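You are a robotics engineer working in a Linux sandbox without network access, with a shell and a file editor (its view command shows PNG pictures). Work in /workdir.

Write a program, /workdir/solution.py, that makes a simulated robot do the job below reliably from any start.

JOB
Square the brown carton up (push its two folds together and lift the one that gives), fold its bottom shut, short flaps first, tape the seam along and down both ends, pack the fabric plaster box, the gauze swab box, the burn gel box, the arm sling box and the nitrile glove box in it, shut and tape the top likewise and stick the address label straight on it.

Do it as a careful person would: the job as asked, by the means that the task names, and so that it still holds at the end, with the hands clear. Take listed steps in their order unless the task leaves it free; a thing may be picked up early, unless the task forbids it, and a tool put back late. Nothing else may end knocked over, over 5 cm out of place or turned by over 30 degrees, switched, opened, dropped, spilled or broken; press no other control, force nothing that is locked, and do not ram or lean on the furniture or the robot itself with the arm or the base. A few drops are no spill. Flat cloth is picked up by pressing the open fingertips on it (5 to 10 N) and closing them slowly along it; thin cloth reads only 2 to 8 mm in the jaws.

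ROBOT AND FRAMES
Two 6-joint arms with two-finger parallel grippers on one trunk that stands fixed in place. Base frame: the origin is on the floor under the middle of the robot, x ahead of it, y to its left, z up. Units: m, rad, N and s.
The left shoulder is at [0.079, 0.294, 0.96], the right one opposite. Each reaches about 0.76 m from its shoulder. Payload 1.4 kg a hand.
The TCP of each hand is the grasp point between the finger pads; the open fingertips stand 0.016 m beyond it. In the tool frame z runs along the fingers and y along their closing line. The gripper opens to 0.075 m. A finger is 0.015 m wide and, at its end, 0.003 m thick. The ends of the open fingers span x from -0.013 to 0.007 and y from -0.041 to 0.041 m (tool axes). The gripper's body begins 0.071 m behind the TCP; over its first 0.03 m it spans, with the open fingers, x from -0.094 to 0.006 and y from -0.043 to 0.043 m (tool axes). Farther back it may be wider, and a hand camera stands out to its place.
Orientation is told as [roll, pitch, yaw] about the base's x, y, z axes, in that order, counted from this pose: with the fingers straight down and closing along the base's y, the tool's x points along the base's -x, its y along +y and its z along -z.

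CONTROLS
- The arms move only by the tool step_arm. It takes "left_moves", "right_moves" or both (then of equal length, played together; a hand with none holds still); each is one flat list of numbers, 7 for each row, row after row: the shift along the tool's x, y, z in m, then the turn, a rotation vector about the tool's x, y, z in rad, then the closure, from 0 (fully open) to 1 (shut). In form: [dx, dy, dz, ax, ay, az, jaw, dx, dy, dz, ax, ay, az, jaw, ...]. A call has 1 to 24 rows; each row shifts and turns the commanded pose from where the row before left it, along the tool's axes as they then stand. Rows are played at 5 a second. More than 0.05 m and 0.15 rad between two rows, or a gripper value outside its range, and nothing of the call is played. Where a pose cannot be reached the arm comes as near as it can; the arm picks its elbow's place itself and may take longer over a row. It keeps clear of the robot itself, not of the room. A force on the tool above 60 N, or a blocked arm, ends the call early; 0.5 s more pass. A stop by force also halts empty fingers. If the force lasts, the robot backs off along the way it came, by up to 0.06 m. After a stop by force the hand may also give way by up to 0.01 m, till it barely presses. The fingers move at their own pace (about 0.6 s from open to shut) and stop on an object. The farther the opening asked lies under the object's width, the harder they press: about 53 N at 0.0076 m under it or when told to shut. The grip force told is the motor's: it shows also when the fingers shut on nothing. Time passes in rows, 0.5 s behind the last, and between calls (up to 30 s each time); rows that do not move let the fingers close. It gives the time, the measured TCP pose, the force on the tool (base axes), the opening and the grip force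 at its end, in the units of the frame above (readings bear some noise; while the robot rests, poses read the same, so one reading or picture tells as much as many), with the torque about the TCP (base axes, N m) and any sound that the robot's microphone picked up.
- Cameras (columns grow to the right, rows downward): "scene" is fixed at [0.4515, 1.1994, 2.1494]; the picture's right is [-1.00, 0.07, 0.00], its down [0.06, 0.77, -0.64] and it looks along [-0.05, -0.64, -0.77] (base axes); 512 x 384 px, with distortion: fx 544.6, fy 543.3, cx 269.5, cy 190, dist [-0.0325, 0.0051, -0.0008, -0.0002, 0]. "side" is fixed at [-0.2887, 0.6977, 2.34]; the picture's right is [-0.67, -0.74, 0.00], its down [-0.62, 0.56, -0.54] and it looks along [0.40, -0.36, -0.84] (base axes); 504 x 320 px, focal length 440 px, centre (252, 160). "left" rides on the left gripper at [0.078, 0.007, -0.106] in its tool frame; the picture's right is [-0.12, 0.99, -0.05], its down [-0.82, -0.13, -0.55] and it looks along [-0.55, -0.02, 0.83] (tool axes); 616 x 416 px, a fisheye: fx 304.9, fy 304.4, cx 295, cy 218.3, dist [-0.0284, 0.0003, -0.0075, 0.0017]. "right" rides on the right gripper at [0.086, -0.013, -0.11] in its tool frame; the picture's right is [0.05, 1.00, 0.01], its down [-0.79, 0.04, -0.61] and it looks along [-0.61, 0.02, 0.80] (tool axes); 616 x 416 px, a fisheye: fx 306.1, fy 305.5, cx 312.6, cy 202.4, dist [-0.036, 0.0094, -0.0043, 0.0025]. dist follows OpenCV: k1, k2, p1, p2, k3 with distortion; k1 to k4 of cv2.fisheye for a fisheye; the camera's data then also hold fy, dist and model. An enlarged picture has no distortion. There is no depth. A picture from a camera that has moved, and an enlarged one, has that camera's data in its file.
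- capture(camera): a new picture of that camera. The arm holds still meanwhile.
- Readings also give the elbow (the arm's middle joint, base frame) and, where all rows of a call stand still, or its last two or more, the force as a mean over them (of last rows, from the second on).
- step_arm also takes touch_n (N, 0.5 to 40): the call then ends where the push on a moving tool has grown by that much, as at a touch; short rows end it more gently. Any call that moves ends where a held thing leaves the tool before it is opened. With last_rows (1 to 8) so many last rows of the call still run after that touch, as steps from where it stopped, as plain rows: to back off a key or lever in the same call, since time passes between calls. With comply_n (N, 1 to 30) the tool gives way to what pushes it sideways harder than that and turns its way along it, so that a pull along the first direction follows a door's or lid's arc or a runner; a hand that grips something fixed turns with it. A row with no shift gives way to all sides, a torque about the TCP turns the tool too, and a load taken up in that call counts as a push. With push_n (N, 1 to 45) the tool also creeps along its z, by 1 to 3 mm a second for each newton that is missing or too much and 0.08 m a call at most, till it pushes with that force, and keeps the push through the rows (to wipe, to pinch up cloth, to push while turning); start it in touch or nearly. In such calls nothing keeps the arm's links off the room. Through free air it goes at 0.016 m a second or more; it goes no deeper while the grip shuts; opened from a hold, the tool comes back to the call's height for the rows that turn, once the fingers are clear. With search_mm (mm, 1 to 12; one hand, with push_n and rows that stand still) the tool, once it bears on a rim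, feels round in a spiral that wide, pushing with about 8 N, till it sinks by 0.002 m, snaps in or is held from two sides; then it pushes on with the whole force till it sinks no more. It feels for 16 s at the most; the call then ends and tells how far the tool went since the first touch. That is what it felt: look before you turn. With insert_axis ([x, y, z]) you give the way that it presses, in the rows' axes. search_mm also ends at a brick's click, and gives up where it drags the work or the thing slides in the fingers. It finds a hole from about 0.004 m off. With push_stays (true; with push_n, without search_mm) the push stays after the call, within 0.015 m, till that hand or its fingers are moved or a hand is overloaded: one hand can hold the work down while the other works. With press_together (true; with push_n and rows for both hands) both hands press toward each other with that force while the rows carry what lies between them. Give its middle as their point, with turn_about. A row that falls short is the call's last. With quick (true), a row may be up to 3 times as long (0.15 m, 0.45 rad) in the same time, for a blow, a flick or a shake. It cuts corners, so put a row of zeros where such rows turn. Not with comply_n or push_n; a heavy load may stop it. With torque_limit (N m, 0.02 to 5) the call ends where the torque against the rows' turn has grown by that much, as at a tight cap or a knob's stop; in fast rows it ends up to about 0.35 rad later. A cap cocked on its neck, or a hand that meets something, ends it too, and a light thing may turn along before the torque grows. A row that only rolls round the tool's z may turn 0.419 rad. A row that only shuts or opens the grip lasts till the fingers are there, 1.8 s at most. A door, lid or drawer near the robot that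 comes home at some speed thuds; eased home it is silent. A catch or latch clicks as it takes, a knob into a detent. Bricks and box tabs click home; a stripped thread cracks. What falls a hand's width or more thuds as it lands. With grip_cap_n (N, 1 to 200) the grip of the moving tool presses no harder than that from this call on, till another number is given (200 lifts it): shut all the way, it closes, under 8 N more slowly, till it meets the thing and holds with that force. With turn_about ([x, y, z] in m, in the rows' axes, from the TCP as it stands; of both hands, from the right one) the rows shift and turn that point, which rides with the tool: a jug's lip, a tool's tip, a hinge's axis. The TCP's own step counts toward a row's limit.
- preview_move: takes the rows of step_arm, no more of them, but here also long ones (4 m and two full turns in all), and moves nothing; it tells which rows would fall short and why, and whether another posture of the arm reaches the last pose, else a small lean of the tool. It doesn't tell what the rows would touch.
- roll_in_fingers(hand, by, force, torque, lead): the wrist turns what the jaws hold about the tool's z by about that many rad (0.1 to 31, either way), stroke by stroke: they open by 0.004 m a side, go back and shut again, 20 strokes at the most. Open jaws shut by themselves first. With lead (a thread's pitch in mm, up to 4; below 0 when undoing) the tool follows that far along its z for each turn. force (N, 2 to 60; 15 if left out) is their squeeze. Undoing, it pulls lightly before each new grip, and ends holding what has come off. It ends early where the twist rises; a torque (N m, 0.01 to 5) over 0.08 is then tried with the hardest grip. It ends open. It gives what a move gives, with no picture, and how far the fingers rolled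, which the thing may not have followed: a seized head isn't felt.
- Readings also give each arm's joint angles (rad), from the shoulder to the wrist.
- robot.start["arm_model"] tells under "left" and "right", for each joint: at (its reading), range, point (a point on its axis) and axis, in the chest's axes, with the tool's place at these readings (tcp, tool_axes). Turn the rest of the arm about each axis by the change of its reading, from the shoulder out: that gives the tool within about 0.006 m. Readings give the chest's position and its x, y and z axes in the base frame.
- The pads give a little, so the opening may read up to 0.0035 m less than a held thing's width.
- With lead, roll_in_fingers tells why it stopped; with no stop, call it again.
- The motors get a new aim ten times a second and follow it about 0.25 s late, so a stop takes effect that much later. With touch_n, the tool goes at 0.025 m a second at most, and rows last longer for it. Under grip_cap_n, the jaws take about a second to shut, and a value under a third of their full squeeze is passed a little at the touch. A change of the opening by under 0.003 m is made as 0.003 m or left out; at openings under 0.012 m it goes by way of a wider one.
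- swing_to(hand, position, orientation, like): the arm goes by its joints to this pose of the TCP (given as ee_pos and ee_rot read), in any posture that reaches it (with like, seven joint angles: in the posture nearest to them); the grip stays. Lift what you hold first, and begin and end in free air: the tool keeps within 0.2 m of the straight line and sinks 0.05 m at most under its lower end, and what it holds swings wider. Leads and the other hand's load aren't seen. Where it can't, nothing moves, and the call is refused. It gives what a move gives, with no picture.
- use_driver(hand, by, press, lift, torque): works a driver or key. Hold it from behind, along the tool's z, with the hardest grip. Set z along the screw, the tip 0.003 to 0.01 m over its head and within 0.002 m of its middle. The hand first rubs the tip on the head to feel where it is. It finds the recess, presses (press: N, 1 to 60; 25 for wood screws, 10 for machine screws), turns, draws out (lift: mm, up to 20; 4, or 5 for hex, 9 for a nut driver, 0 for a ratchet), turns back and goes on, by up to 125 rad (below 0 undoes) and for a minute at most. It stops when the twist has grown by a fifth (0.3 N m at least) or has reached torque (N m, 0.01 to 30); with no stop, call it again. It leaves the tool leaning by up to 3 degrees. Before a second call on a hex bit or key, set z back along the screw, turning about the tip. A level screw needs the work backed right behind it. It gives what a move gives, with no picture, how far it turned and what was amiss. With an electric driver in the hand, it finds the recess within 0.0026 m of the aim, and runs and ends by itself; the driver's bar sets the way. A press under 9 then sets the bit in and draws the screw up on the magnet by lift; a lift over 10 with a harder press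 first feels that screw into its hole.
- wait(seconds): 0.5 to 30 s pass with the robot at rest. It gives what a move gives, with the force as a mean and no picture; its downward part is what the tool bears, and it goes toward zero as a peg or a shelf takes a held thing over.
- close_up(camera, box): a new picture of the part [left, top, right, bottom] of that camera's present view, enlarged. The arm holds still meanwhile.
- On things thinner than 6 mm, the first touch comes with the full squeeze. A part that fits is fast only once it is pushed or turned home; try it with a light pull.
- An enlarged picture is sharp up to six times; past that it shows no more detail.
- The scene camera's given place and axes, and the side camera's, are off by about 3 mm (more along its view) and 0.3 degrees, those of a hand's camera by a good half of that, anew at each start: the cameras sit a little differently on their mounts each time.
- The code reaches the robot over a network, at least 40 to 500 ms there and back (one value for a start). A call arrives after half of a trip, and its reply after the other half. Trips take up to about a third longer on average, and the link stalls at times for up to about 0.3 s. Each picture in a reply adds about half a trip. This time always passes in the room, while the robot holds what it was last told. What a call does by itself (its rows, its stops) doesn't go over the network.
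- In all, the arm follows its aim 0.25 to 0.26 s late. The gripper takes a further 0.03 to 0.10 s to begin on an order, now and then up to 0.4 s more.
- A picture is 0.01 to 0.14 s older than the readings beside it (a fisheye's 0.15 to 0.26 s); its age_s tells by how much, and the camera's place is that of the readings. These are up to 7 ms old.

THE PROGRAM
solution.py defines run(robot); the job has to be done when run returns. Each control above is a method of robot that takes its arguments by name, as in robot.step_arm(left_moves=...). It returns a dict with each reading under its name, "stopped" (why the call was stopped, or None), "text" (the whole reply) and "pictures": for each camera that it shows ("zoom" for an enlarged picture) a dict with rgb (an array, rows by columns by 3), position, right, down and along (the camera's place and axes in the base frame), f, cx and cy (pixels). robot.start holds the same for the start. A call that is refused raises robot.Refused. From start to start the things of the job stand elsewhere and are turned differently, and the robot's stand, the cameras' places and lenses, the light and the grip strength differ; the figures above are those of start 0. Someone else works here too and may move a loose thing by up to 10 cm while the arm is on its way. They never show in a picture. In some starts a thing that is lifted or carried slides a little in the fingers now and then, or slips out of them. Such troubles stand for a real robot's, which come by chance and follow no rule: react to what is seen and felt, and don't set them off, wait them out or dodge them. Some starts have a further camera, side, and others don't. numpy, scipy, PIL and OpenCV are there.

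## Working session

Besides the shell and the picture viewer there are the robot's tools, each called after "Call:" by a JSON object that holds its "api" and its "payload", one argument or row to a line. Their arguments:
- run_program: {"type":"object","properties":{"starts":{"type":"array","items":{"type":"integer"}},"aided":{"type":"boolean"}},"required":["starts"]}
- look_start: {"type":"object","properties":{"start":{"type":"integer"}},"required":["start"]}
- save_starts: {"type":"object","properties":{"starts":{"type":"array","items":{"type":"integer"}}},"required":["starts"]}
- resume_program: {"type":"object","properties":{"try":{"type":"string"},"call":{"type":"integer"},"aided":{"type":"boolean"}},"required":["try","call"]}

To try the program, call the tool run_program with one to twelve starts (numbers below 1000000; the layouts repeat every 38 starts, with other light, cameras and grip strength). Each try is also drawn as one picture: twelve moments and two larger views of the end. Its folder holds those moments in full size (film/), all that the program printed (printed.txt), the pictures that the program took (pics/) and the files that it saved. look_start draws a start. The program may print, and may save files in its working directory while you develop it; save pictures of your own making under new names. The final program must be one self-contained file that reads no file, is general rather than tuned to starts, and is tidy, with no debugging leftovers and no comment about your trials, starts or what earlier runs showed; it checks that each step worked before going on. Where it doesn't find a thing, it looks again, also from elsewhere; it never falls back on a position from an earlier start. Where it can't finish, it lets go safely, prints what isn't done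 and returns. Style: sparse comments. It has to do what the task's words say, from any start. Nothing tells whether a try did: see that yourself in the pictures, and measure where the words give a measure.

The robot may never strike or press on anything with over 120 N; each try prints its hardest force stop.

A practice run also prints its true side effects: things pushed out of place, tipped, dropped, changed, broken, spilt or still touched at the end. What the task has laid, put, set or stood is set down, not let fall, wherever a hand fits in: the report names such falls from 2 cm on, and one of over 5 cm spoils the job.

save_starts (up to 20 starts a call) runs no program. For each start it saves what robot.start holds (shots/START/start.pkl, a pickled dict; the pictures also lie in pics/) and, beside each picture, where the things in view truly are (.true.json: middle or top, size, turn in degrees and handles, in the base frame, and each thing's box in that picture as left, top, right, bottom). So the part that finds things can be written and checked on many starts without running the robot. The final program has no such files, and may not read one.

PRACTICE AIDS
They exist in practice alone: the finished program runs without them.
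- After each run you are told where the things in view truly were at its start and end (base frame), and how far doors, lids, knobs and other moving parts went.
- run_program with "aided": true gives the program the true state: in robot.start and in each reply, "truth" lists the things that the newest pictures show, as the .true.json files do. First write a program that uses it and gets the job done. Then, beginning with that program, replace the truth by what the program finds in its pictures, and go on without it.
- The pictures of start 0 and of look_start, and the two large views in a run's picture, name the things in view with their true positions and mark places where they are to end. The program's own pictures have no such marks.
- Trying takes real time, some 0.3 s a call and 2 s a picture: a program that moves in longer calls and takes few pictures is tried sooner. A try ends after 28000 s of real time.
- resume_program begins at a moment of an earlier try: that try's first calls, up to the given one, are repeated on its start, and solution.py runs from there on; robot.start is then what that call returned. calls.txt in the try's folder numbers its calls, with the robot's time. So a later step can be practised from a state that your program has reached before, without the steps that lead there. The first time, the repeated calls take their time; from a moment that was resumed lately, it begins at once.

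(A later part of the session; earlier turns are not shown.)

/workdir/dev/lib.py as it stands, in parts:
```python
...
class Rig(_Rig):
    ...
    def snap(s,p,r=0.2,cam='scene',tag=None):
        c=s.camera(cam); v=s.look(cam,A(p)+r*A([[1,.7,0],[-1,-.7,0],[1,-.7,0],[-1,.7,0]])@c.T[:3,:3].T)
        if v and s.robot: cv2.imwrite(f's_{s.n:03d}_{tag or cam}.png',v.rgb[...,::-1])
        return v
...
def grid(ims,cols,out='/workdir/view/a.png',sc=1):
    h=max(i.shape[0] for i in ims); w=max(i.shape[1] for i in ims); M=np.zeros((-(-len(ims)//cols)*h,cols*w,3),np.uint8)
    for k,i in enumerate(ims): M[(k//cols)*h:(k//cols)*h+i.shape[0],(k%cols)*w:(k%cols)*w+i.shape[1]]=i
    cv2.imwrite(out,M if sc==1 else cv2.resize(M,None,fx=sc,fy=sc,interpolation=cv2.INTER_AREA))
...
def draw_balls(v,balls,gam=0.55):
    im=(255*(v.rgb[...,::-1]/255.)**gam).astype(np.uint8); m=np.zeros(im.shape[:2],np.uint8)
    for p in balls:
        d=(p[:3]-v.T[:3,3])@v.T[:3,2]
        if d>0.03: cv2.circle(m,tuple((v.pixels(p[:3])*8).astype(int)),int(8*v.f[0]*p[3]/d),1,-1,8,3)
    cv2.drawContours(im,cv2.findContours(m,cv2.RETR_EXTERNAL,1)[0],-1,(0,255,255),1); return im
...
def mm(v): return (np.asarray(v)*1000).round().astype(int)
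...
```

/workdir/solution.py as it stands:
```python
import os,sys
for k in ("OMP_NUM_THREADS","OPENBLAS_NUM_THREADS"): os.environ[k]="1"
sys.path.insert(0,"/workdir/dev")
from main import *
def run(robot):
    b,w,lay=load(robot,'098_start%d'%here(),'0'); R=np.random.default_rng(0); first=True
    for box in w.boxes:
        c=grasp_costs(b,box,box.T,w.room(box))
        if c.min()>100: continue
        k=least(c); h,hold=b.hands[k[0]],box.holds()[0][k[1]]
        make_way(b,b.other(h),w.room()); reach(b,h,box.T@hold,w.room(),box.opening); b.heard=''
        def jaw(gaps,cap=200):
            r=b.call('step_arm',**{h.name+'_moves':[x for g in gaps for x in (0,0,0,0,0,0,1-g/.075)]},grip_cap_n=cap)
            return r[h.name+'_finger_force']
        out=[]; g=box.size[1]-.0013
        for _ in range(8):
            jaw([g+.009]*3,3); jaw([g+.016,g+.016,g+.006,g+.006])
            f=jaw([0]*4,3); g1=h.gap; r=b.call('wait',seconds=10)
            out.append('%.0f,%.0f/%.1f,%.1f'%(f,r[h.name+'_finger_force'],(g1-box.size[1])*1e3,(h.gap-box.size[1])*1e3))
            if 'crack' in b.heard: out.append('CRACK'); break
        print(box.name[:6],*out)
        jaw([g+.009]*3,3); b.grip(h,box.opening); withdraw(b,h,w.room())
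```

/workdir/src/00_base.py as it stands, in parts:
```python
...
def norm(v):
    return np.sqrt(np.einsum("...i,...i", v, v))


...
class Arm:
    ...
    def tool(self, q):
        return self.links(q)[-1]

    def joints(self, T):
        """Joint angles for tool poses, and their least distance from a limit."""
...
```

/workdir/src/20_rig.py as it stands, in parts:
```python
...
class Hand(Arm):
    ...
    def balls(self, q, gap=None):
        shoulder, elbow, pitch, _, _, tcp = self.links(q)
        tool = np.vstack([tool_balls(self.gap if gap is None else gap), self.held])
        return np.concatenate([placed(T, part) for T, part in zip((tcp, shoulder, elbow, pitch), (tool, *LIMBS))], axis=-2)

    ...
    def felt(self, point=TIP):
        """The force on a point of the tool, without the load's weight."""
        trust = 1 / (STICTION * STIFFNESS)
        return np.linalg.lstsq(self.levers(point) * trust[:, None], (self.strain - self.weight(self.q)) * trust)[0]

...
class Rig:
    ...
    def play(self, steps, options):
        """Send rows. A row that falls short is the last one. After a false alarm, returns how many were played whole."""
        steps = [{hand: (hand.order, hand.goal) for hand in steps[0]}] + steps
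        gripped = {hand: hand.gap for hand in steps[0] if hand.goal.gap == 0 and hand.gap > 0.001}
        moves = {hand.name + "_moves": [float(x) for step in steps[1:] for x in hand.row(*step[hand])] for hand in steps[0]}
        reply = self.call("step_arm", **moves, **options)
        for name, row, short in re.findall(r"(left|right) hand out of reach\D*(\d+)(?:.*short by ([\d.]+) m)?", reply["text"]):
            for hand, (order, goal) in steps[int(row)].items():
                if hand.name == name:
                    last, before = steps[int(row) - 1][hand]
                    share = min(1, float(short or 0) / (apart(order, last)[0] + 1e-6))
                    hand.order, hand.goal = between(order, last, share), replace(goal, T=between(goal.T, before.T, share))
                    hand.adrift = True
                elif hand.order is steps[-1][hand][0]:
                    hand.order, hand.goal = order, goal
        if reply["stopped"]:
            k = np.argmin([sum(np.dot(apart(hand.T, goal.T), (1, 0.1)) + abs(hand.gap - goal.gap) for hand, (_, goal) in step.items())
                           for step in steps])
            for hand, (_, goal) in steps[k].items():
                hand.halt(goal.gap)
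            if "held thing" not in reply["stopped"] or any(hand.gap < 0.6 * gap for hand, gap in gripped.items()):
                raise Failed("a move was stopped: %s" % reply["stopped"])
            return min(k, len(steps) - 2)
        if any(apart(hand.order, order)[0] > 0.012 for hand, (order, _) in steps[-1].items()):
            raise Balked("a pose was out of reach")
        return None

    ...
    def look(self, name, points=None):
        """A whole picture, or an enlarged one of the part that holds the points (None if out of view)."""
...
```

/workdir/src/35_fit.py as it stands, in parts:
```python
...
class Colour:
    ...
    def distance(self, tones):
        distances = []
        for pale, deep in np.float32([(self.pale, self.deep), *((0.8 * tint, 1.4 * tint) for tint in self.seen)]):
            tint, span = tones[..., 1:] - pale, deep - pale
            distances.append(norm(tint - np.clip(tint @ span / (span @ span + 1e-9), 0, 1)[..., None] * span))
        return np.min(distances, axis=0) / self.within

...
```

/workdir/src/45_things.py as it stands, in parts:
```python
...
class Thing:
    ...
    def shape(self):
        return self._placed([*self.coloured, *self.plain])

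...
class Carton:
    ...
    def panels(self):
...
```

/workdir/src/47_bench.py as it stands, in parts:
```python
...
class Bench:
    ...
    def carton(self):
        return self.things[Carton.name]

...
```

View /workdir/view/a.png

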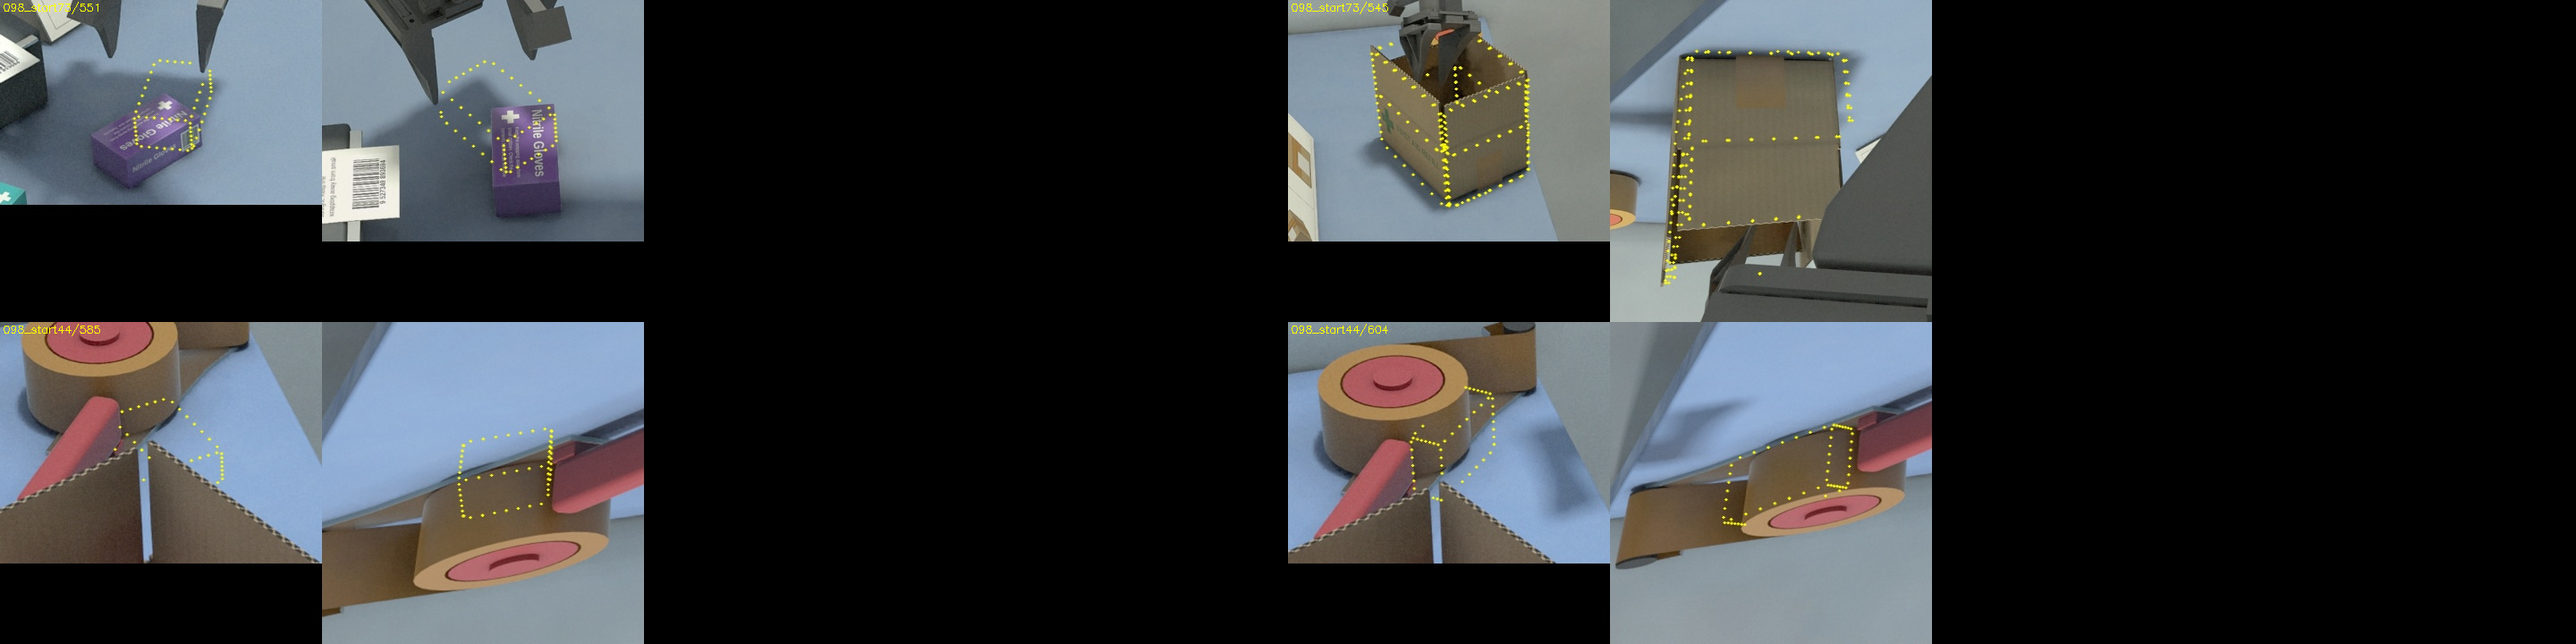

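```bash
cd /workdir && cat src/40_plan.py src/35_fit.py; awk '$1+0>=445 && $1+0<=496' runs/098_start73/log.txt | cut -c1-160
```

```text
# ---------------------------------------------------------------- planning

TRUNK = [Block(pose((-0.07, 0, 0.86)), (0.44, 0.9, 0.1)), Block(pose((-0.07, 0, 0.45)), (0.36, 0.36, 0.8)),
         Block(pose((-0.044, 0.01, 1.3)), (0.08, 0.09, 0.8))]


def all_axes(step=0.22):
    """Tool axes spread evenly over the directions from straight down to a little above level."""
    out = []
    for tilt in np.arange(0, 1.75, step):
        for bearing in np.linspace(0, 2 * np.pi, max(1, round(2 * np.pi * np.sin(tilt) / step)), endpoint=False):
            lean = turn(turn(Z, bearing) @ Y, -tilt) @ DOWN
            out += list(lean @ turn(Z, np.arange(20) * np.pi / 10))
    return np.array(out)


ANY_AXES = all_axes()


def facing(direction, within):
    return ANY_AXES[ANY_AXES[:, :, 2] @ unit(direction) > np.cos(within)]


def clinging(lean):
    """Tool axes whose fingertips do not slip on a level face, as the fingers' smooth front edges do."""
    axes = facing(-Z, lean)
    return axes[np.abs(axes[:, 2, 0]) < 0.5]


def touching(place, axes, point=TIP):
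    """Tool poses that bring a point of the tool to a place."""
    return pose(place, axes) @ pose(-np.asarray(point))


def pinches(places, closing, step=0.12):
    """Tool poses at the places that close along a direction."""
    axes = aim(closing, vec(0.31, 0.47, 0.83))[:, [1, 2, 0]] @ turn(Y, np.arange(0, 2 * np.pi, step))
    axes = np.vstack([axes, axes @ turn(Z, np.pi)])
    return pose(np.reshape(places, (-1, 1, 3)), axes).reshape(-1, 4, 4)


def unease(hand, T, obstacles, gap, room=0.015):
    """Cost of tool poses for being near joint limits or obstacles; over 100 where they cannot be taken."""
    if T.size > 16 * 6000 and len(T) > 1:
        return np.concatenate([unease(hand, part, obstacles, gap, room) for part in np.array_split(T, 2)])
    q, margin = hand.joints(T)
    cost = np.where(margin > 0.05, 0.03 / np.maximum(margin, 0.05) ** 1.5 + 0.05 * norm(q[..., 4:]) ** 2, 1e4)
    usable = cost < 100
    if obstacles and usable.any():
        clear = hand.clearance(q[usable], obstacles, gap, room)
        cost[usable] += 4 * (1 - clear / room) ** 2 + 100 * (clear < 0)
    return cost


def best_way(hand, stations, gap, liking=0.0, room=0.015, steady=3.0):
    """One pose from each station's (poses, obstacles), turning little between them. Returns the poses and their cost."""
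    total, trail, last = None, [], None
    for T, obstacles in stations:
        if not len(T):
            return [], np.inf
        cost = unease(hand, T, obstacles, gap, room) + liking
        keep = np.argsort(cost)[:400]
        T, cost = T[keep], cost[keep]
        if last is None:
            total, back = cost, None
        else:
            turning = cdist(T[:, :3, :3].reshape(-1, 9), last[:, :3, :3].reshape(-1, 9)) / np.sqrt(2)
            through = total + steady * turning * (1 + 3 * turning)
            total, back = cost + through.min(axis=1), through.argmin(axis=1)
        trail.append((T, back))
        last = T
    k, way = total.argmin(), []
    for T, back in trail[::-1]:
        way.append(T[k])
        k = None if back is None else back[k]
    return way[::-1], total.min()


def feasible(plan, cost, what):
    if cost >= 100:
        raise NoRoom("there is no room to " + what)
    return plan


def passes(check, *arguments, but=NoRoom):
    try:
        check(*arguments)
    except but:
        return False
    return True


def route(hand, start, end, obstacles, room=0.025):
    """Joint angles along a free way from start to end, or None."""
    weights = vec(0.45, 0.4, 0.35, 0.25, 0.2, 0.1)
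    at_ends = np.minimum(hand.clearance(np.array([start, end]), obstacles) - 0.002, room)

    def free(q):
        needed = np.minimum((at_ends + 0.15 * cdist(q * weights, [start * weights, end * weights])).min(axis=1), room)
        return hand.clearance(q, obstacles) >= needed

    def line(a, b):
        return np.linspace(a, b, int(norm((b - a) * weights) / 0.012) + 2)

    if free(line(start, end)).all():
        return line(start, end)
    random = np.random.default_rng(0)
    backed = [hand.joints(shifted(T, up * Z) @ pose((0, 0, -back))) for T in hand.tool([start, end])
              for up, back in product((0, 0.03, 0.07, 0.14), (0, 0.03, 0.07, 0.12))]
    for count, spread in ((150, 0.3), (500, 0.55), (1200, 0.8)):
        nodes = start + random.uniform(-0.15, 1.15, (count, 1)).clip(0, 1) * (end - start)
        nodes += random.normal(0, spread, (count, 6)) * random.uniform(0.2, 1, (count, 1))
        nodes = np.vstack([nodes.clip(LOW + 0.1, HIGH - 0.1)] + [q.clip(LOW + 0.05, HIGH - 0.05) for q, _ in backed])
        nodes = np.vstack([start, end, nodes[free(nodes) & (norm(hand.joints(hand.tool(nodes))[0] - nodes) < 1e-3)]])
        length = cdist(nodes * weights, nodes * weights) + 0.01
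        checked = set()
        for _ in range(2 * count):
            far, before = dijkstra(length, indices=1, return_predecessors=True)
            if np.isinf(far[0]):
                break
            path = [0]
            while path[-1] != 1:
                path.append(before[path[-1]])
            for a, b in zip(path, path[1:]):
                if (a, b) not in checked and not free(line(nodes[a], nodes[b])).all():
                    length[a, b] = length[b, a] = 0
                    break
                checked.add((a, b))
            else:
                return np.vstack([line(nodes[a], nodes[b]) for a, b in zip(path, path[1:])])
    return None


def travel(rig, hand, T, obstacles, gap=None):
    """Take a hand through free air to a pose."""
    if gap is not None and abs(gap - hand.goal.gap) > 0.002:
        rig.grip(hand, gap)
    obstacles = [*obstacles, *TRUNK, rig.other(hand).obstacle()]
    for room in (0.025, 0.04, 0.05):
        way = route(hand, np.clip(hand.joints(hand.goal.T)[0], LOW, HIGH), hand.joints(T)[0], obstacles, room)
        if way is None:
            break
        hand.trim = np.zeros(6)
        if hand.adrift:
            rig.swing(hand, hand.goal.T)
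        try:
            rig.go(hand, *hand.tool(way[:0:-3][::-1]), speed=0.15 if hand.thing else 0.22, spin=0.7)
        except Balked:
            continue
        if hand.adrift:
            rig.swing(hand, T)
        return
    raise NoRoom("the %s arm finds no free way" % hand.name)


def way_out(hand, T, obstacles, gap=None, way=None, room=0.028):
    """Poses that lead from this one into free air, about backwards or about in a given direction."""
    leans = np.array([(0, 0, 1)] + [(r * np.cos(a), r * np.sin(a), 1) for r in (0.35, 0.9) for a in np.arange(8) * np.pi / 4])
    steps = 0.012 * leans @ aim(-T[:3, 2] if way is None else way, vec(0.31, 0.47, 0.83)).T
    poses, clear = [T], [-1.0]
    while clear[-1] < room and len(poses) < 20:
        wanted = shifted(poses[-1], steps)
        q = hand.joints(wanted)[0].clip(LOW + 0.04, HIGH - 0.04)
        free = hand.clearance(q, obstacles, gap, room)
        k = np.argmax(free - 0.004 * norm(leans[:, :2]) - 3 * norm((hand.tool(q) - wanted)[:, :3, 3]))
        poses.append(hand.tool(q[k]))
        clear.append(free[k])
    return poses[:np.argmax(clear) + 1]


def hover(rig, hand, T, obstacles, gap=None, way=None):
    """Travel to where the way out of a pose ends. Returns the way in."""
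    poses = way_out(hand, T, [*obstacles, *TRUNK], gap, way)
    travel(rig, hand, poses[-1], obstacles, gap)
    return poses[-2::-1]


def reach(rig, hand, T, obstacles, gap=None, way=None):
    rig.go(hand, *hover(rig, hand, T, obstacles, gap, way), speed=0.07)
    rig.settle(hand, 0.002)


def withdraw(rig, hand, obstacles, way=None):
    hand.trim = np.zeros(6)
    rig.go(hand, *way_out(hand, hand.goal.T, [*obstacles, *TRUNK], None, way)[1:], speed=0.085)


def make_way(rig, hand, obstacles):
    if norm((hand.goal.T - hand.park)[:3, 3]) > 0.01:
        travel(rig, hand, hand.park, obstacles)


# ---------------------------------------------------------------- fitting shapes to pictures

def crossings(view, points, along, reach):
    """Look across a shape's edges: the directions in space, and the offsets and strengths of the picture's edges there."""
    rays = points - view.T[:3, 3]
    across = unit(np.cross(rays, along))
    step = max(np.median(norm(rays)) / view.f[0], 0.0005)
    offsets = np.arange(-int(reach / step) - 4, int(reach / step) + 5) * step
    lines = view.pixels(points[:, None] + offsets[:, None] * across[:, None])
    tangent = view.pixels(points + step * unit(np.cross(across, rays))) - view.pixels(points)
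    profile = view.tones_at(lines[:, :, None] + np.arange(-3, 4)[:, None] * tangent[:, None, None]).mean(axis=2)
    slope = norm((profile[:, 2:] - profile[:, :-2]) * (1, 1.5, 1.5))
    before, here, after = slope[:, :-2], slope[:, 1:-1], slope[:, 2:]
    peak = (here >= before) & (here > after) & view.shows(lines[:, 2:-2])
    places = offsets[2:-2] + step * peak * (after - before) / np.maximum(4 * here - 2 * after - 2 * before, 1e-9)
    strength = peak * here ** 2 / (here ** 2 + 0.05 ** 2 + (0.3 * here.max(axis=1, keepdims=True)) ** 2)
    best = np.argsort(-strength, axis=1)[:, :5]
    return across, np.take_along_axis(places, best, 1), np.take_along_axis(strength, best, 1)


def shown(view, edges):
    """How clearly a picture has an edge at each of these."""
    _, places, strength = crossings(view, *np.split(edges.reshape(-1, 6), 2, axis=1), 0.004)
    return (strength / (1 + (places / 0.003) ** 4)).max(axis=1).reshape(edges.shape[:-1])


def edges_of(parts):
    return np.vstack([part.edges() for part in parts])


def fit(views, thing, spread, hiders=()):
    """Vary a thing till its edges lie on the pictures'. Returns it and the share of its edges that were found."""
    random, own, support = np.random.default_rng(0), len(spread), 0.0
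    x = np.zeros(own + 2 * len(views))
    for scatter in (1, 0.5, 0.15):
        parts = thing.varied(x[:own] * spread).shape()
        edges = edges_of(parts)
        moves = np.stack([edges_of(thing.varied(x[:own] * spread + 0.01 * step).shape()) - edges if step.any() else 0 * edges
                          for step in np.diag(spread)], axis=-1)[:, :3] / 0.01
        wide = np.clip(scatter * np.sqrt(np.mean(norm(moves) ** 2)), 0.0015, 0.015)
        found = []
        for k, view in enumerate(views):
            seen = view.sees(edges[:, :3], [*parts, *hiders])
            if seen.sum() > 5:
                sways = view.sway * skew(edges[seen, :3] - view.T[:3, 3]) @ view.T[:3, :2] @ np.eye(2, 2 * len(views), 2 * k)
                across, places, strength = crossings(view, edges[seen, :3] + sways @ x[own:], edges[seen, 3:], 2.5 * wide)
                found.append((np.einsum("ni,nij->nj", across, np.dstack([moves[seen], sways])), places, strength))
        if not found:
            return thing, 0.0
        slopes, places, strength = (np.float32(np.vstack(part)) for part in zip(*found))
        steps = np.zeros((int(40 * scatter), len(x)))
        steps[1:, :own] = random.normal(0, scatter, (len(steps) - 1, own))
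        for width in np.geomspace(max(0.5 * wide, 0.001), 0.001, 7):
            miss = places - np.float32(steps @ slopes.T)[..., None]
            near = strength / (1 + (miss / np.float32(1.5 * width)) ** 2) ** 2
            weight = 0.2 * near.max(axis=2) / width ** 2
            pull = weight * (near * miss).sum(axis=2) / (near.sum(axis=2) + 1e-9)
            off = x + steps
            steps += np.linalg.solve(slopes.T * weight[:, None] @ slopes + np.eye(len(x)), (pull @ slopes - off)[..., None])[..., 0]
        best = np.argmax(near.max(axis=2).sum(axis=1) - norm(off) ** 2)
        x, support = x + steps[best], near[best].max(axis=1).sum() / (len(slopes) + 5)
    return thing.varied(x[:own] * spread), support


def tones_on(views, thing, hiders):
    """For each of a thing's coloured parts, the tones just inside its visible edges."""
    out, hiders = [], [*thing.shape(), *hiders]
    for part in thing.painted():
        edges = part.edges()[:, :3]
        out.append(np.vstack([view.tones_at(view.pixels(0.8 * edges + 0.2 * part.T[:3, 3]))[view.sees(edges, hiders)] for view in views]))
    return out


@dataclass(frozen=True)
class Colour:
    """The range of a colour's tints from pale to deep, the least brightness that counts fully, and the tints it was seen in."""
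    pale: tuple
    deep: tuple
    within: float = 0.07
    bright: float = 3.7
    seen: tuple = ()

    def distance(self, tones):
        distances = []
        for pale, deep in np.float32([(self.pale, self.deep), *((0.8 * tint, 1.4 * tint) for tint in self.seen)]):
            tint, span = tones[..., 1:] - pale, deep - pale
            distances.append(norm(tint - np.clip(tint @ span / (span @ span + 1e-9), 0, 1)[..., None] * span))
        return np.min(distances, axis=0) / self.within

    def likeness(self, tones):
        return np.exp(-0.5 * self.distance(tones) ** 2) * np.clip(1 + 2 * (tones[..., 0] - self.bright), 0, 1)

    def share(self, views, thing, hiders):
        """How much of a thing shows this colour, judged by its poorer parts."""
        shares = [self.likeness(tones).mean() for tones in views and tones_on(views, thing, hiders) if len(tones) > 8]
        return np.percentile(shares or [0], 30, method="lower")

    def learnt(self, views, thing, hiders):
        """With the tint that each camera gives to a thing of this colour, which may later lie in the shade."""
        seen = []
        for name in sorted({view.name for view in views}):
            tones = np.vstack([np.zeros(3), *tones_on([view for view in views if view.name == name], thing, hiders)])
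            usual = np.median(tones[np.argsort(self.distance(tones))[:1 + int(0.4 * len(tones))]], axis=0)
            if len(tones) > 30 and self.distance(usual) < 3:
                seen.append(usual[1:])
        return replace(self, seen=tuple(seen), bright=min(self.bright, 4.5))


class Chart:
    """What the views show on a level plane through an area, as maps of tones and of the edges that they agree on."""

    def __init__(self, views, area, height, hiders=(), cell=0.005):
        xs, ys = (np.arange(own.min(), own.max(), cell) for own in area.corners.T[:2])
        self.cell, self.points = cell, np.stack(np.meshgrid(xs, ys, height), axis=-1)[:, :, 0]
        self.inside = area.distance(self.points) <= 0
        self.tones = np.array([view.tones_at(view.pixels(self.points)) for view in views])
        self.weights = np.float32([view.sees(self.points, hiders) * (unit(view.T[:3, 3] - self.points)[..., 2] ** 2 + 0.1)
                                   for view in views])
        self.weights /= self.weights.sum(axis=0) + 0.02
        by_y, by_x = np.gradient(self.tones * np.float32((1, 1.5, 1.5)), axis=(1, 2))
        slopes = np.sum((by_x + 1j * by_y) / (np.hypot(by_x, by_y) + 0.05) * self.weights[..., None], axis=0)
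        self.edges = np.sum(slopes ** 2, axis=-1) / (np.sum(np.abs(slopes) ** 2, axis=-1) + 0.15)

    def matches(self, colour, parts, yaws, rim):
        """For each yaw and place, how well a shape's section stands out in its colour and by its outline."""
        likeness = np.sum((colour.likeness(self.tones) - 0.25) * self.weights, axis=0)
        cells = int((max(norm(part.corners[:, :2]).max() for part in parts) + rim) / self.cell)
        steps = np.arange(-cells, cells + 1) * self.cell
        around = np.stack(np.meshgrid(steps, steps, self.points[0, 0, 2]), axis=-1)[:, :, 0]
        out = []
        for yaw in yaws:
            far = np.min([part.distance(around @ turn(Z, yaw)) for part in parts], axis=0) / self.cell
            inner, outer = far < 0.5, (far > 1) & (far < rim / self.cell)
            by_y, by_x = np.gradient(far)
            outline = (by_x + 1j * by_y) ** 2 * (np.abs(far) < 1)
            outline /= np.abs(outline).sum() + 1
            pairs = ((likeness, inner / (inner.sum() + 1) - 0.7 * outer / (outer.sum() + 1)),
                     (self.edges.real, outline.real), (self.edges.imag, outline.imag))
            out.append(sum(cv2.filter2D(np.float32(shown), -1, np.float32(wanted), borderType=cv2.BORDER_CONSTANT)
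                           for shown, wanted in pairs))
        return np.where(self.inside, out, -1)


def search(charts, colour, parts, yaws):
    """The likeliest level shifts and turns that bring a shape, built over the origin, to where the charts show it."""
    cell, points = charts[0].cell, charts[0].points
    scores = np.mean([chart.matches(colour, parts, yaws, 4 * cell) for chart in charts], axis=0)
    for _ in range(3):
        k, *place = np.unravel_index(scores.argmax(), scores.shape)
        yield pose(points[tuple(place)] * (1, 1, 0), turn(Z, yaws[k]))
        scores[:, norm(points - points[tuple(place)]) < 4 * cell] = -1
445 SEE nitrile confirm:174<take:42 scsi 71/59 d 0,-2,0/0 ERR [-3  0 -2]/0 tilt0
451 TEXT travel:149<hover:176<lay:57 stopped in row 9 (left hand): the held thing left the tool; the commanded pose is now the measured one
451 stopped stopped in row 9 (left hand): the held thing left the tool; the commanded pose is now the measured one travel:149<hover:176<lay:57
451 TROUBLE a move was stopped: stopped in row 9 (left hand): the held thing left the tool; the commanded pose is now the measured one play:214<travel:149<hover
460 SEE carton review:198 scle 53/69 d 0,0,0/0 sh=88 bb=90 fb=90 lb=89 rb=90
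462 GAUGE review:200 ft=0(0?) rt=0(0?) bt=-1(-1?) lt=1(0?)
468 SEE carton pack_one:32 scle 55/70 d 0,0,0/0 sh=88 bb=90 fb=90 lb=89 rb=90
473 SEE fabric  confirm:174<take:42 risc 63/61 d -2,3,-1/0 ERR [-2  1 -3]/0 tilt0
485 SEE fabric  see_held:190<lay:58 scri 62/45 d 0,2,-2/-1 ERR [-1 -2 -2]/0 tilt17
496 SEE carton pack_one:32 scle 54/64 d 0,0,0/0 sh=88 bb=90 fb=90 lb=89 rb=90 ERR -2,1,-2/0 sh88 
```

```bash
cd /workdir && python3 - <<'EOF'
import re,glob,numpy as np,collections
G=collections.defaultdict(list)
for f in glob.glob('runs/09[4-8]*/log.txt')+glob.glob('runs/08[3-9]*/log.txt')+glob.glob('runs/10*/log.txt'):
    for l in open(f):
        m=re.match(r'(\d+) (SEE|MISS) (nitrile|arm sli|burn ge|fabric |gauze s|tape gu|address|label f) (\w+):\S* (\w*) (\d+)/(\d+) d \S+ ERR \[(.*?)\]/(-?\d+)',l)
        if m:
            e=np.linalg.norm([float(x) for x in m[8].split()]); kind='gun' if m[3][0]=='t' else 'label' if m[3][:2] in('ad','la') else 'box'
            G[kind,m[4]=='see_held',e<12 and abs(int(m[9]))<10].append((int(m[6]),int(m[7]),m[3][:2]))
for k,v in sorted(G.items()):
    v=sorted(v); print(k,len(v),' '.join('%d/%d%s'%x for x in (v[:16] if k[2] else v[-12:])))
EOF
for r in runs/09[4-8]* runs/083*; do a=$(grep -m1 "== 10 " $r/log.txt 2>/dev/null | awk '{print $7}'); [ -n "$a" ] && { echo $r; awk -v a=$a '$1>a' $r/who.txt | grep -E "^[0-9]+ (step_arm )?lay:[0-9]+<bring" | awk 'NR%3==1' | sed 's/step_arm//; s/<[^ ]*//' | cut -c1-90; grep -E "pack_one" $r/log.txt | grep -E "SEE carton" | tail -1 | cut -c1-150; }; done
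```

```text
('box', False, np.False_) 13 18/21ar 28/0fa 28/9fa 28/23fa 28/27fa 31/10ar 31/43fa 34/39ni 35/43ni 36/44ni 38/69fa 52/50fa
('box', False, True) 96 48/41bu 50/48ga 52/72bu 54/19fa 54/20fa 54/59fa 57/9ga 58/71ni 60/47bu 60/48bu 61/32ni 61/64ni 62/16ga 62/75fa 63/34ga 63/61fa
('box', True, np.False_) 2 58/60bu 67/0ga
('box', True, True) 68 37/40ar 37/63bu 48/33bu 49/69bu 51/8ga 55/56ni 56/27bu 57/10ga 57/31ga 57/32ni 57/45fa 57/64ar 57/66ni 58/36bu 59/0ga 59/15ar
('gun', False, np.False_) 11 26/49ta 38/14ta 39/17ta 40/19ta 40/19ta 41/15ta 41/16ta 44/16ta 44/17ta 45/17ta 47/9ta
('gun', False, True) 60 48/15ta 48/15ta 49/12ta 49/13ta 49/13ta 49/13ta 49/15ta 49/16ta 50/15ta 50/15ta 52/5ta 53/6ta 54/6ta 54/50ta 54/80ta 55/9ta
('gun', True, False) 7 37/12ta 39/14ta 39/38ta 39/39ta 42/59ta 48/47ta 51/62ta
('gun', True, True) 49 39/34ta 40/26ta 40/63ta 41/54ta 41/69ta 42/47ta 42/52ta 44/6ta 44/48ta 44/69ta 45/50ta 45/55ta 45/68ta 46/55ta 49/60ta 52/58ta
('label', False, True) 2 59/76la 76/85ad
runs/096_start76
585 SEE carton pack_one:32 scle 46/50 d 0,0,0/0 sh=87 bb=89 fb=90 lb=90 rb=89 ERR -4,-1,3/0 sh87 
runs/098_start44
420  lay:61  r[446 -12 792] g49.6 F[0.2 0.1 0.2] e[-5 -1 -2]
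445  lay:61  r[490 -87 803] g44.4 F[ -4.9 -10.3  31.2] e[-14   5 -18]
493  lay:61  l[424 -98 790] g31.4 F[ 0.3 -0.7 -2.5] e[ -3   4 -10]
541  lay:61  l[396  -9 797] g46.0 F[ 1.6 10.5 30.3] e[  0 -23 -19]
659  lay:61  l[411 -52 802] g48.4 F[ 2.5  6.9 20. ] e[-19  11 -22]
759 SEE carton pack_one:32 scri 53/56 d 0,0,0/0 sh=86 bb=91 fb=84 lb=87 rb=89 lt=-27 ERR -2,4,0/-1 sh90 
runs/098_start56
507  lay:61  l[438  21 804] g44.0 F[-1.7  5.  14.3] e[  3  -3 -15]
565 SEE carton pack_one:32 scsi 48/70 d 0,0,-1/0 sh=87 bb=70 fb=81 lb=86 rb=87
runs/098_start73
491  lay:61  r[524  46 781] g44.9 F[ 0.7 -0.  -1.6] e[4 1 4]
540  lay:61  r[556 -18 779] g30.7 F[2.3 0.4 1.8] e[ 3 -4  8]
594 SEE carton pack_one:32 scle 53/35 d 0,0,0/0 sh=88 bb=91 fb=88 lb=89 rb=89 rt=34
runs/083_start30
616 SEE carton pack_one:27 scsi 48/56 d 0,0,0/0 sh=89 bb=87 fb=92 lb=89 rb=90 ERR -5,-1,2/0 sh89 
```

```bash
cd /workdir && cat src/10_space.py | sed -n 60,110p; grep -n "^def \|^class \|^    def " dev/lib.py | cut -c1-170; grep "^==" runs/098_start44/log.txt | cut -c1-60 | tail -5
```

```text
        rays, balls = points.reshape(-1, 3) - eye, self.balls[:, :3] - eye
        along = np.float32(unit(rays)) @ np.float32(balls).T
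        grazing = np.sqrt(np.maximum(norm(balls) ** 2 - (self.balls[:, 3] + 0.005) ** 2, 0.03 ** 2))
        met = (along > np.float32(grazing)) & (along < np.float32(norm(rays))[:, None])
        return met.any(axis=1).reshape(points.shape[:-1])


def string(start, end, radius, count):
    return np.linspace(vec(*start, radius), vec(*end, radius), count)


def placed(T, balls):
    centres = balls[:, :3] @ T[..., :3, :3].mT + T[..., None, :3, 3]
    return np.concatenate([centres, np.broadcast_to(balls[:, 3:], centres.shape[:-1] + (1,))], axis=-1)


# z, thickness and the x of the back edge
SECTIONS = ((0.0145, 0.003, -0.008), (0.009, 0.004, -0.014), (0.003, 0.005, -0.019), (-0.004, 0.007, -0.025),
            (-0.012, 0.011, -0.032), (-0.022, 0.015, -0.039), (-0.033, 0.019, -0.05), (-0.046, 0.023, -0.072),
            (-0.06, 0.026, -0.098))
FINGER = np.vstack([string((back + t / 2, t / 2, z), (0.007 - t / 2, t / 2, z), t / 2, 4) for z, t, back in SECTIONS])
PALM = np.vstack([string((-0.088, y, -0.083), (-0.005, y, -0.083), 0.015, 5) for y in (-0.033, 0, 0.033)]
                 + [string((-0.044, 0, -0.11), (-0.044, 0, -0.18), 0.036, 3),
                    string((0.005, 0, -0.128), (0.065, 0, -0.122), 0.012, 4), [(0.087, 0, -0.118, 0.026)]])
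LIMBS = (string((0, 0, 0.09), (0, 0, UPPER), 0.05, 4),
         np.vstack([string((-0.057, -0.028, 0.018), (-0.057, 0.028, 0.018), 0.058, 2),
                    np.linspace((-0.06, 0, 0.09, 0.041), (-0.06, 0, 0.246, 0.051), 5)]),
         np.vstack([string((-0.04, 0, WRIST), (-0.075, 0, WRIST), 0.036, 2), [(-0.055, 0, 0.03, 0.036)]]))
OWN_ARM = Cluster(string((0, 0, 0), (0, 0, UPPER), 0.05, 7))


def tool_balls(gap):
    finger = FINGER + (0, gap / 2, 0, 0)
    return np.vstack([finger, finger * (1, -1, 1, 1), PALM])


def clearance(balls, obstacles, enough=0.05):
    """Least distance between each set of balls and the obstacles."""
    least = np.full(len(balls), enough)
    leaders = np.arange(balls.shape[1]) // 6 * 6
    reach = np.maximum.reduceat(norm(balls[..., :3] - balls[:, leaders, :3]) + balls[..., 3], leaders[::6], axis=1)
    for obstacle in obstacles:
        near = obstacle.distance(balls[:, ::6, :3]) - reach < least[:, None]
        if near.any():
            sets, which = np.nonzero(near[:, leaders // 6])
            np.minimum.at(least, sets, obstacle.distance(balls[sets, which, :3]) - balls[sets, which, 3])
    return least


def eased(blocks, slack):
    return [replace(block, slack=slack) for block in blocks]
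6:def say(*a):
8:def callers(f=None):
14:def where(e):
17:class Rig(_Rig):
18:    def __init__(s,robot):
20:    def take(s,r):
27:    def look(s,name,points=None): return super().look(name,points) if s.robot else s.camera(name)
28:    def call(s,name,**k):
53:    def move(s,ways,*a_,**k):
59:    def who(s,*hs):
61:    def grip(s,h,gap,force=200):
64:    def swing(s,h,T): r=super().swing(h,T); s.ideal(); return r
65:    def ideal(s):
68:    def snap(s,p,r=0.2,cam='scene',tag=None):
72:    def ang(s):
74:    def save(s,tag,*more):
77:def load(robot,run,tag):
87:def tpose(t): return pose(t['centre'],turn(Z,rad(t['yaw'])))
88:def wire(im,v,T,size,col=(0,255,255),sc=1):
94:def grid(ims,cols,out='/workdir/view/a.png',sc=1):
98:def ortho(v,T,x0,x1,y0,y1,res=0.0005,step=0.02):
109:def true_carton(b,look=True):
134:def folds(c): return 'sh=%d '%np.degrees(c.shear)+' '.join('%s%s=%d'%(n[0],'bt'[e>0],np.degrees(a)) for (n,e),a in sorted(c.folds.items(),key=lambda k:k[0][::-1]) if 
135:def draw_balls(v,balls,gam=0.55):
142:def trace(p,r=0.3,cams=('scene',),fn=None,rows=24,w=320,after=0,most=99):
144:def untrace(cols=5):
147:def mm(v): return (np.asarray(v)*1000).round().astype(int)
148:def cstate(b):
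150:def here(): return int(os.getcwd().split('start')[-1])
151:def why(h,way,obs,gap=None):
158:def look_from(b,h,eye,p,obs):
163:def small(v,w=400): return cv2.resize((255*(v.rgb[...,::-1]/255.)**.6).astype(np.uint8),(w,int(w*.72)),interpolation=cv2.INTER_AREA)
164:def overlay(v,parts,w=400,hid=(),gam=.6):
170:def fix_cast(b,views=()):
180:class Fake: pass
181:class IdealBench(Bench):
182:    def __init__(s,st,jitter=None):
190:    def peek(s,t): return []
191:    def glance(s,t,*a,spread=None): return t
192:    def seek(s,t,*a,spread=None): return s.note(t)
193:    def review(s): pass
194:    def gauge(s,fl): return [s.carton.folds.get(f,0) for f in fl]
195:def gs(T): return '%d,%d,%d'%(*(T[:2,3]*100).round(),round(np.degrees(yaw_of(T[:,0]))))
197:def choose_ground(bench,balls,room,liking,check,what):
199:    def chk(g):
203:def tried():
207:def plan_view(w,title='',zones=True,extra=()):
209:    def blk(b,col):
220:def explain():
222:    def bw(h,st,gap,*a,**k):
== 10 pack the boxes call 396 t=675 real 1045 cpu 110
== 11 pack the boxes call 423 t=721 real 1096 cpu 114
== 12 pack the boxes call 448 t=768 real 1153 cpu 120
== 13 pack the boxes call 496 t=853 real 1248 cpu 128
== 14 pack the boxes call 662 t=1080 real 1500 cpu 160
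```

```bash
cd /workdir && sed -n 17,86p dev/lib.py | cut -c1-240; sed -n 135,146p dev/lib.py | cut -c1-220; cat dev/solt
```

```text
class Rig(_Rig):
    def __init__(s,robot):
        s.n=0; s.T={}; s.fresh=[]; s.t=0; s.take(robot.start); super().__init__(robot)
    def take(s,r):
        s.t=r.get('t',s.t)
        if r.get('truth'):
            s.fresh=s.fresh*KEEP[0]+[t['name'] for t in r['truth']]
            s.T.update({t['name'].replace('brown carton ',''):t for t in r['truth']})
        for k in r:
            if 'heard' in k and r[k]!='rip': say(s.n,'SOUND',r[k])
    def look(s,name,points=None): return super().look(name,points) if s.robot else s.camera(name)
    def call(s,name,**k):
        if s.robot is None:
            s.n+=1
            for h in s.hands:
                if name=='swing_to' and k['hand']==h.name: h.order=pose(k['position']+h.shift,Rotation.from_euler('xyz',k['orientation']).as_matrix()@DOWN)
                if h.name+'_moves' in k: h.gap=max((1-k[h.name+'_moves'][-1])*OPEN_WIDTH,h.thing.size[1] if isinstance(h.thing,(Box,Gun)) else 0)
            s.heard='rip snap'; return {'stopped':None,'text':''}
        try: r=super().call(name,**k)
        except s.robot.Refused as e: say(s.n,'refused',name,e); raise
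        s.n+=1; s.take(r)
        s.line=[s.n,name,callers(),r.get('heard') or '']+[l for l in r.get('text','').split('\n') if name=='step_arm' and not l.startswith(('left_','right_','t:','chest','heard','truth')) and 'joints allow' not in l and not l.startswith('st
        if s.line[4:]: say(s.n,'TEXT',callers(),*[l.replace('out of reach, approached as far as the arm can','OOR')[:170] for l in s.line[4:]])
        if name!='step_arm': s.who()
        if 't' in r: s.last={a:b for a,b in r.items() if a not in('pictures','truth')}
        if r['stopped']: say(s.n,'stopped',r['stopped'],callers())
        if TR and name=='step_arm' and s.n>=TR['after']:
            n=s.n; txt=TR['fn']() if TR['fn'] else ''
            for cam in TR['cams']:
                c=s.camera(cam); p=TR['p']() if callable(TR['p']) else TR['p']
                v=s.look(cam,A(p)+TR['r']*A([[1,.7,0],[-1,-.7,0],[1,-.7,0],[-1,.7,0]])@c.T[:3,:3].T) if cam in s.fixed else s.look(cam)
                im=cv2.resize((255*(v.rgb[...,::-1]/255.)**.7).astype(np.uint8),(TR['w'],TR['w']*3//4),interpolation=cv2.INTER_AREA); cv2.putText(im,str(n),(2,12),0,.45,(0,255,255),1); TR['ims'].append(im)
            if txt: print(n,txt)
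            globals()['MOST_ROWS']=TR['rows']
            if len(TR['ims'])>=TR['most']: untrace(); raise Failed('trace done')
        return r
    def move(s,ways,*a_,**k):
        for h,w in ways.items():
            q,m=h.joints(A([a.T if isinstance(a,Aim) else a for a in w]))
            if m.min()<-0.005: NOTES.append('limit %s %s J%d %.2f'%(h.name[0],callers(),np.minimum(q-LOW,HIGH-q)[m.argmin()].argmin()+1,m.min()))
        try: super().move(ways,*a_,**k); s.ideal()
        finally: s.robot and s.who(*ways)
    def who(s,*hs):
        with open('who.txt','a') as f: print(*s.line,*['%s%s g%.1f F%s e%s'%(h.name[0],mm(h.T[:3,3]),h.gap*1000,h.felt(h.goal.point).round(1),mm(h.miss)) for h in hs],file=f)
    def grip(s,h,gap,force=200):
        g=super().grip(h,gap,force); f=sys._getframe(1)
        return g if s.robot else CARD if f.f_code.co_name=='pinch_card' else f.f_locals['thing'].size[1] if f.f_code.co_name=='take' else g
    def swing(s,h,T): r=super().swing(h,T); s.ideal(); return r
    def ideal(s):
        for h in s.hands*(s.robot is None):
            q=h.joints(h.goal.T)[0]; h.q=h.joints(h.order)[0]-h.heading*h.stiction+(h.weight(q)-h.torques(q,h.goal.point,h.goal.push))/STIFFNESS; h.told=h.tool(h.q)
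    def snap(s,p,r=0.2,cam='scene',tag=None):
        c=s.camera(cam); v=s.look(cam,A(p)+r*A([[1,.7,0],[-1,-.7,0],[1,-.7,0],[-1,.7,0]])@c.T[:3,:3].T)
        if v and s.robot: cv2.imwrite(f's_{s.n:03d}_{tag or cam}.png',v.rgb[...,::-1])
        return v
    def ang(s):
        return ' '.join(''.join(w[0] for w in n.split()[:2])+'=%d'%t['now'] for n,t in sorted(s.T.items()) if 'now' in t and t['name'] in s.fresh)
    def save(s,tag,*more):
        if s.robot is None: return
        rb=s.robot; s.robot=None; pickle.dump((s,*more),open(f'ck_{tag}.pkl','wb')); s.robot=rb
def load(robot,run,tag):
    o=pickle.load(open(glob.glob(f'/workdir/runs/{run}*/ck_{tag}.pkl')[0],'rb')); o[0].robot=robot; o[0].heard=''
    if robot: o[0].take(robot.start)
    for h in o[0].hands: h.__dict__.setdefault('held',np.zeros((0,4)))
    if not hasattr(h,'park'): choose_parking(o[0],[])
    fix_cast(o[0])
    if len(o)>1:
        o[1].__dict__.setdefault('taped',set()); z=o[1].zones
        if isinstance(z,list): o[1].zones={u:[b for a,b in z if a==u] for u,_ in z}
    return o if len(o)>1 else o[0]
def draw_balls(v,balls,gam=0.55):
    im=(255*(v.rgb[...,::-1]/255.)**gam).astype(np.uint8); m=np.zeros(im.shape[:2],np.uint8)
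    for p in balls:
        d=(p[:3]-v.T[:3,3])@v.T[:3,2]
        if d>0.03: cv2.circle(m,tuple((v.pixels(p[:3])*8).astype(int)),int(8*v.f[0]*p[3]/d),1,-1,8,3)
    cv2.drawContours(im,cv2.findContours(m,cv2.RETR_EXTERNAL,1)[0],-1,(0,255,255),1); return im
TR={}
def trace(p,r=0.3,cams=('scene',),fn=None,rows=24,w=320,after=0,most=99):
    TR.update(p=p,r=r,cams=cams,fn=fn,w=w,after=after,rows=rows,most=most); TR.setdefault('ims',[]); globals()['MOST_ROWS']=24 if after else rows
def untrace(cols=5):
    if TR.get('ims'): grid(TR['ims'],cols); grid(TR['ims'],cols,'trace.png')
    TR.clear(); globals()['MOST_ROWS']=24
#!/bin/sh
# usage: solt 'main args' 'trace args'
printf 'import os,sys\nfor k in ("OMP_NUM_THREADS","OPENBLAS_NUM_THREADS"): os.environ[k]="1"\nsys.path.insert(0,"/workdir/dev")\nfrom main import *\nimport main as M\ndef run(robot):\n    M.persist=lambda b,w,s:s(); trace(%s); main(robot,%s)\n    if lib.TR: untrace()\n' "$2" "$1" > /workdir/solution.py
cd /tmp && python3 /workdir/solution.py && echo import ok
```

```bash
cd /workdir && cat > dev/x_pack.py <<'EOF'
from main import *
import main as M
IM=[]
_reach=lib.reach
def nearest(h,w,c,q):
    B=h.balls(q); out=[]; nt=2*len(FINGER)+len(PALM)
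    for key,blk in [*c.panels().items(),*[(p.name[:5],p.shape()[0]) for p in w.packed.values()]]:
        if key[1]==BOTTOM: continue
        d=blk.distance(B[:,:3])-B[:,3]; k=d.argmin()
        if d[k]<.008: out.append('%s:%d@%s'%(key if isinstance(key,str) else key[0][0]+'t',d[k]*1e3,'held' if nt<=k<nt+len(h.held) else str(mm(at(inv(h.tool(q)),B[k,:3]))).replace(' ',',').replace(',,',',')))
    return ' '.join(out)
def reach(b,h,T,obs,gap=None,way=None):
    _reach(b,h,T,obs,gap,way)
    f=sys._getframe(1)
    if f.f_code.co_name=='lay':
        w=f.f_locals['bench']
        if norm((T-w.carton.T)[:2,3])<.12:
            c=w.carton; print(b.n,h.name[0],h.thing.name[:5],'F',h.felt().round(),'e',mm(h.miss),'tilt',round(np.degrees(np.arccos(-T[2,2]))),'| now',nearest(h,w,c,h.true_q),'| goal',nearest(h,w,c,h.joints(T)[0]))
            for cam in ('scene','side',h.name):
                v=b.snap(c.T[:3,3]+.1*Z,.2,cam) if cam in b.fixed else b.look(cam) if cam==h.name else None
                if v: IM.append(cv2.resize(draw_balls(v,h.balls(h.true_q)[:0 if cam==h.name else None]),(480,340),interpolation=cv2.INTER_AREA))
            grid(IM,3)
lib.reach=reach
EOF
dev/sol 'resume=("098_start%d"%here(),10),upto=14'; sed -i 's/from main import/from x_pack import/' solution.py
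```

```text
import ok
```

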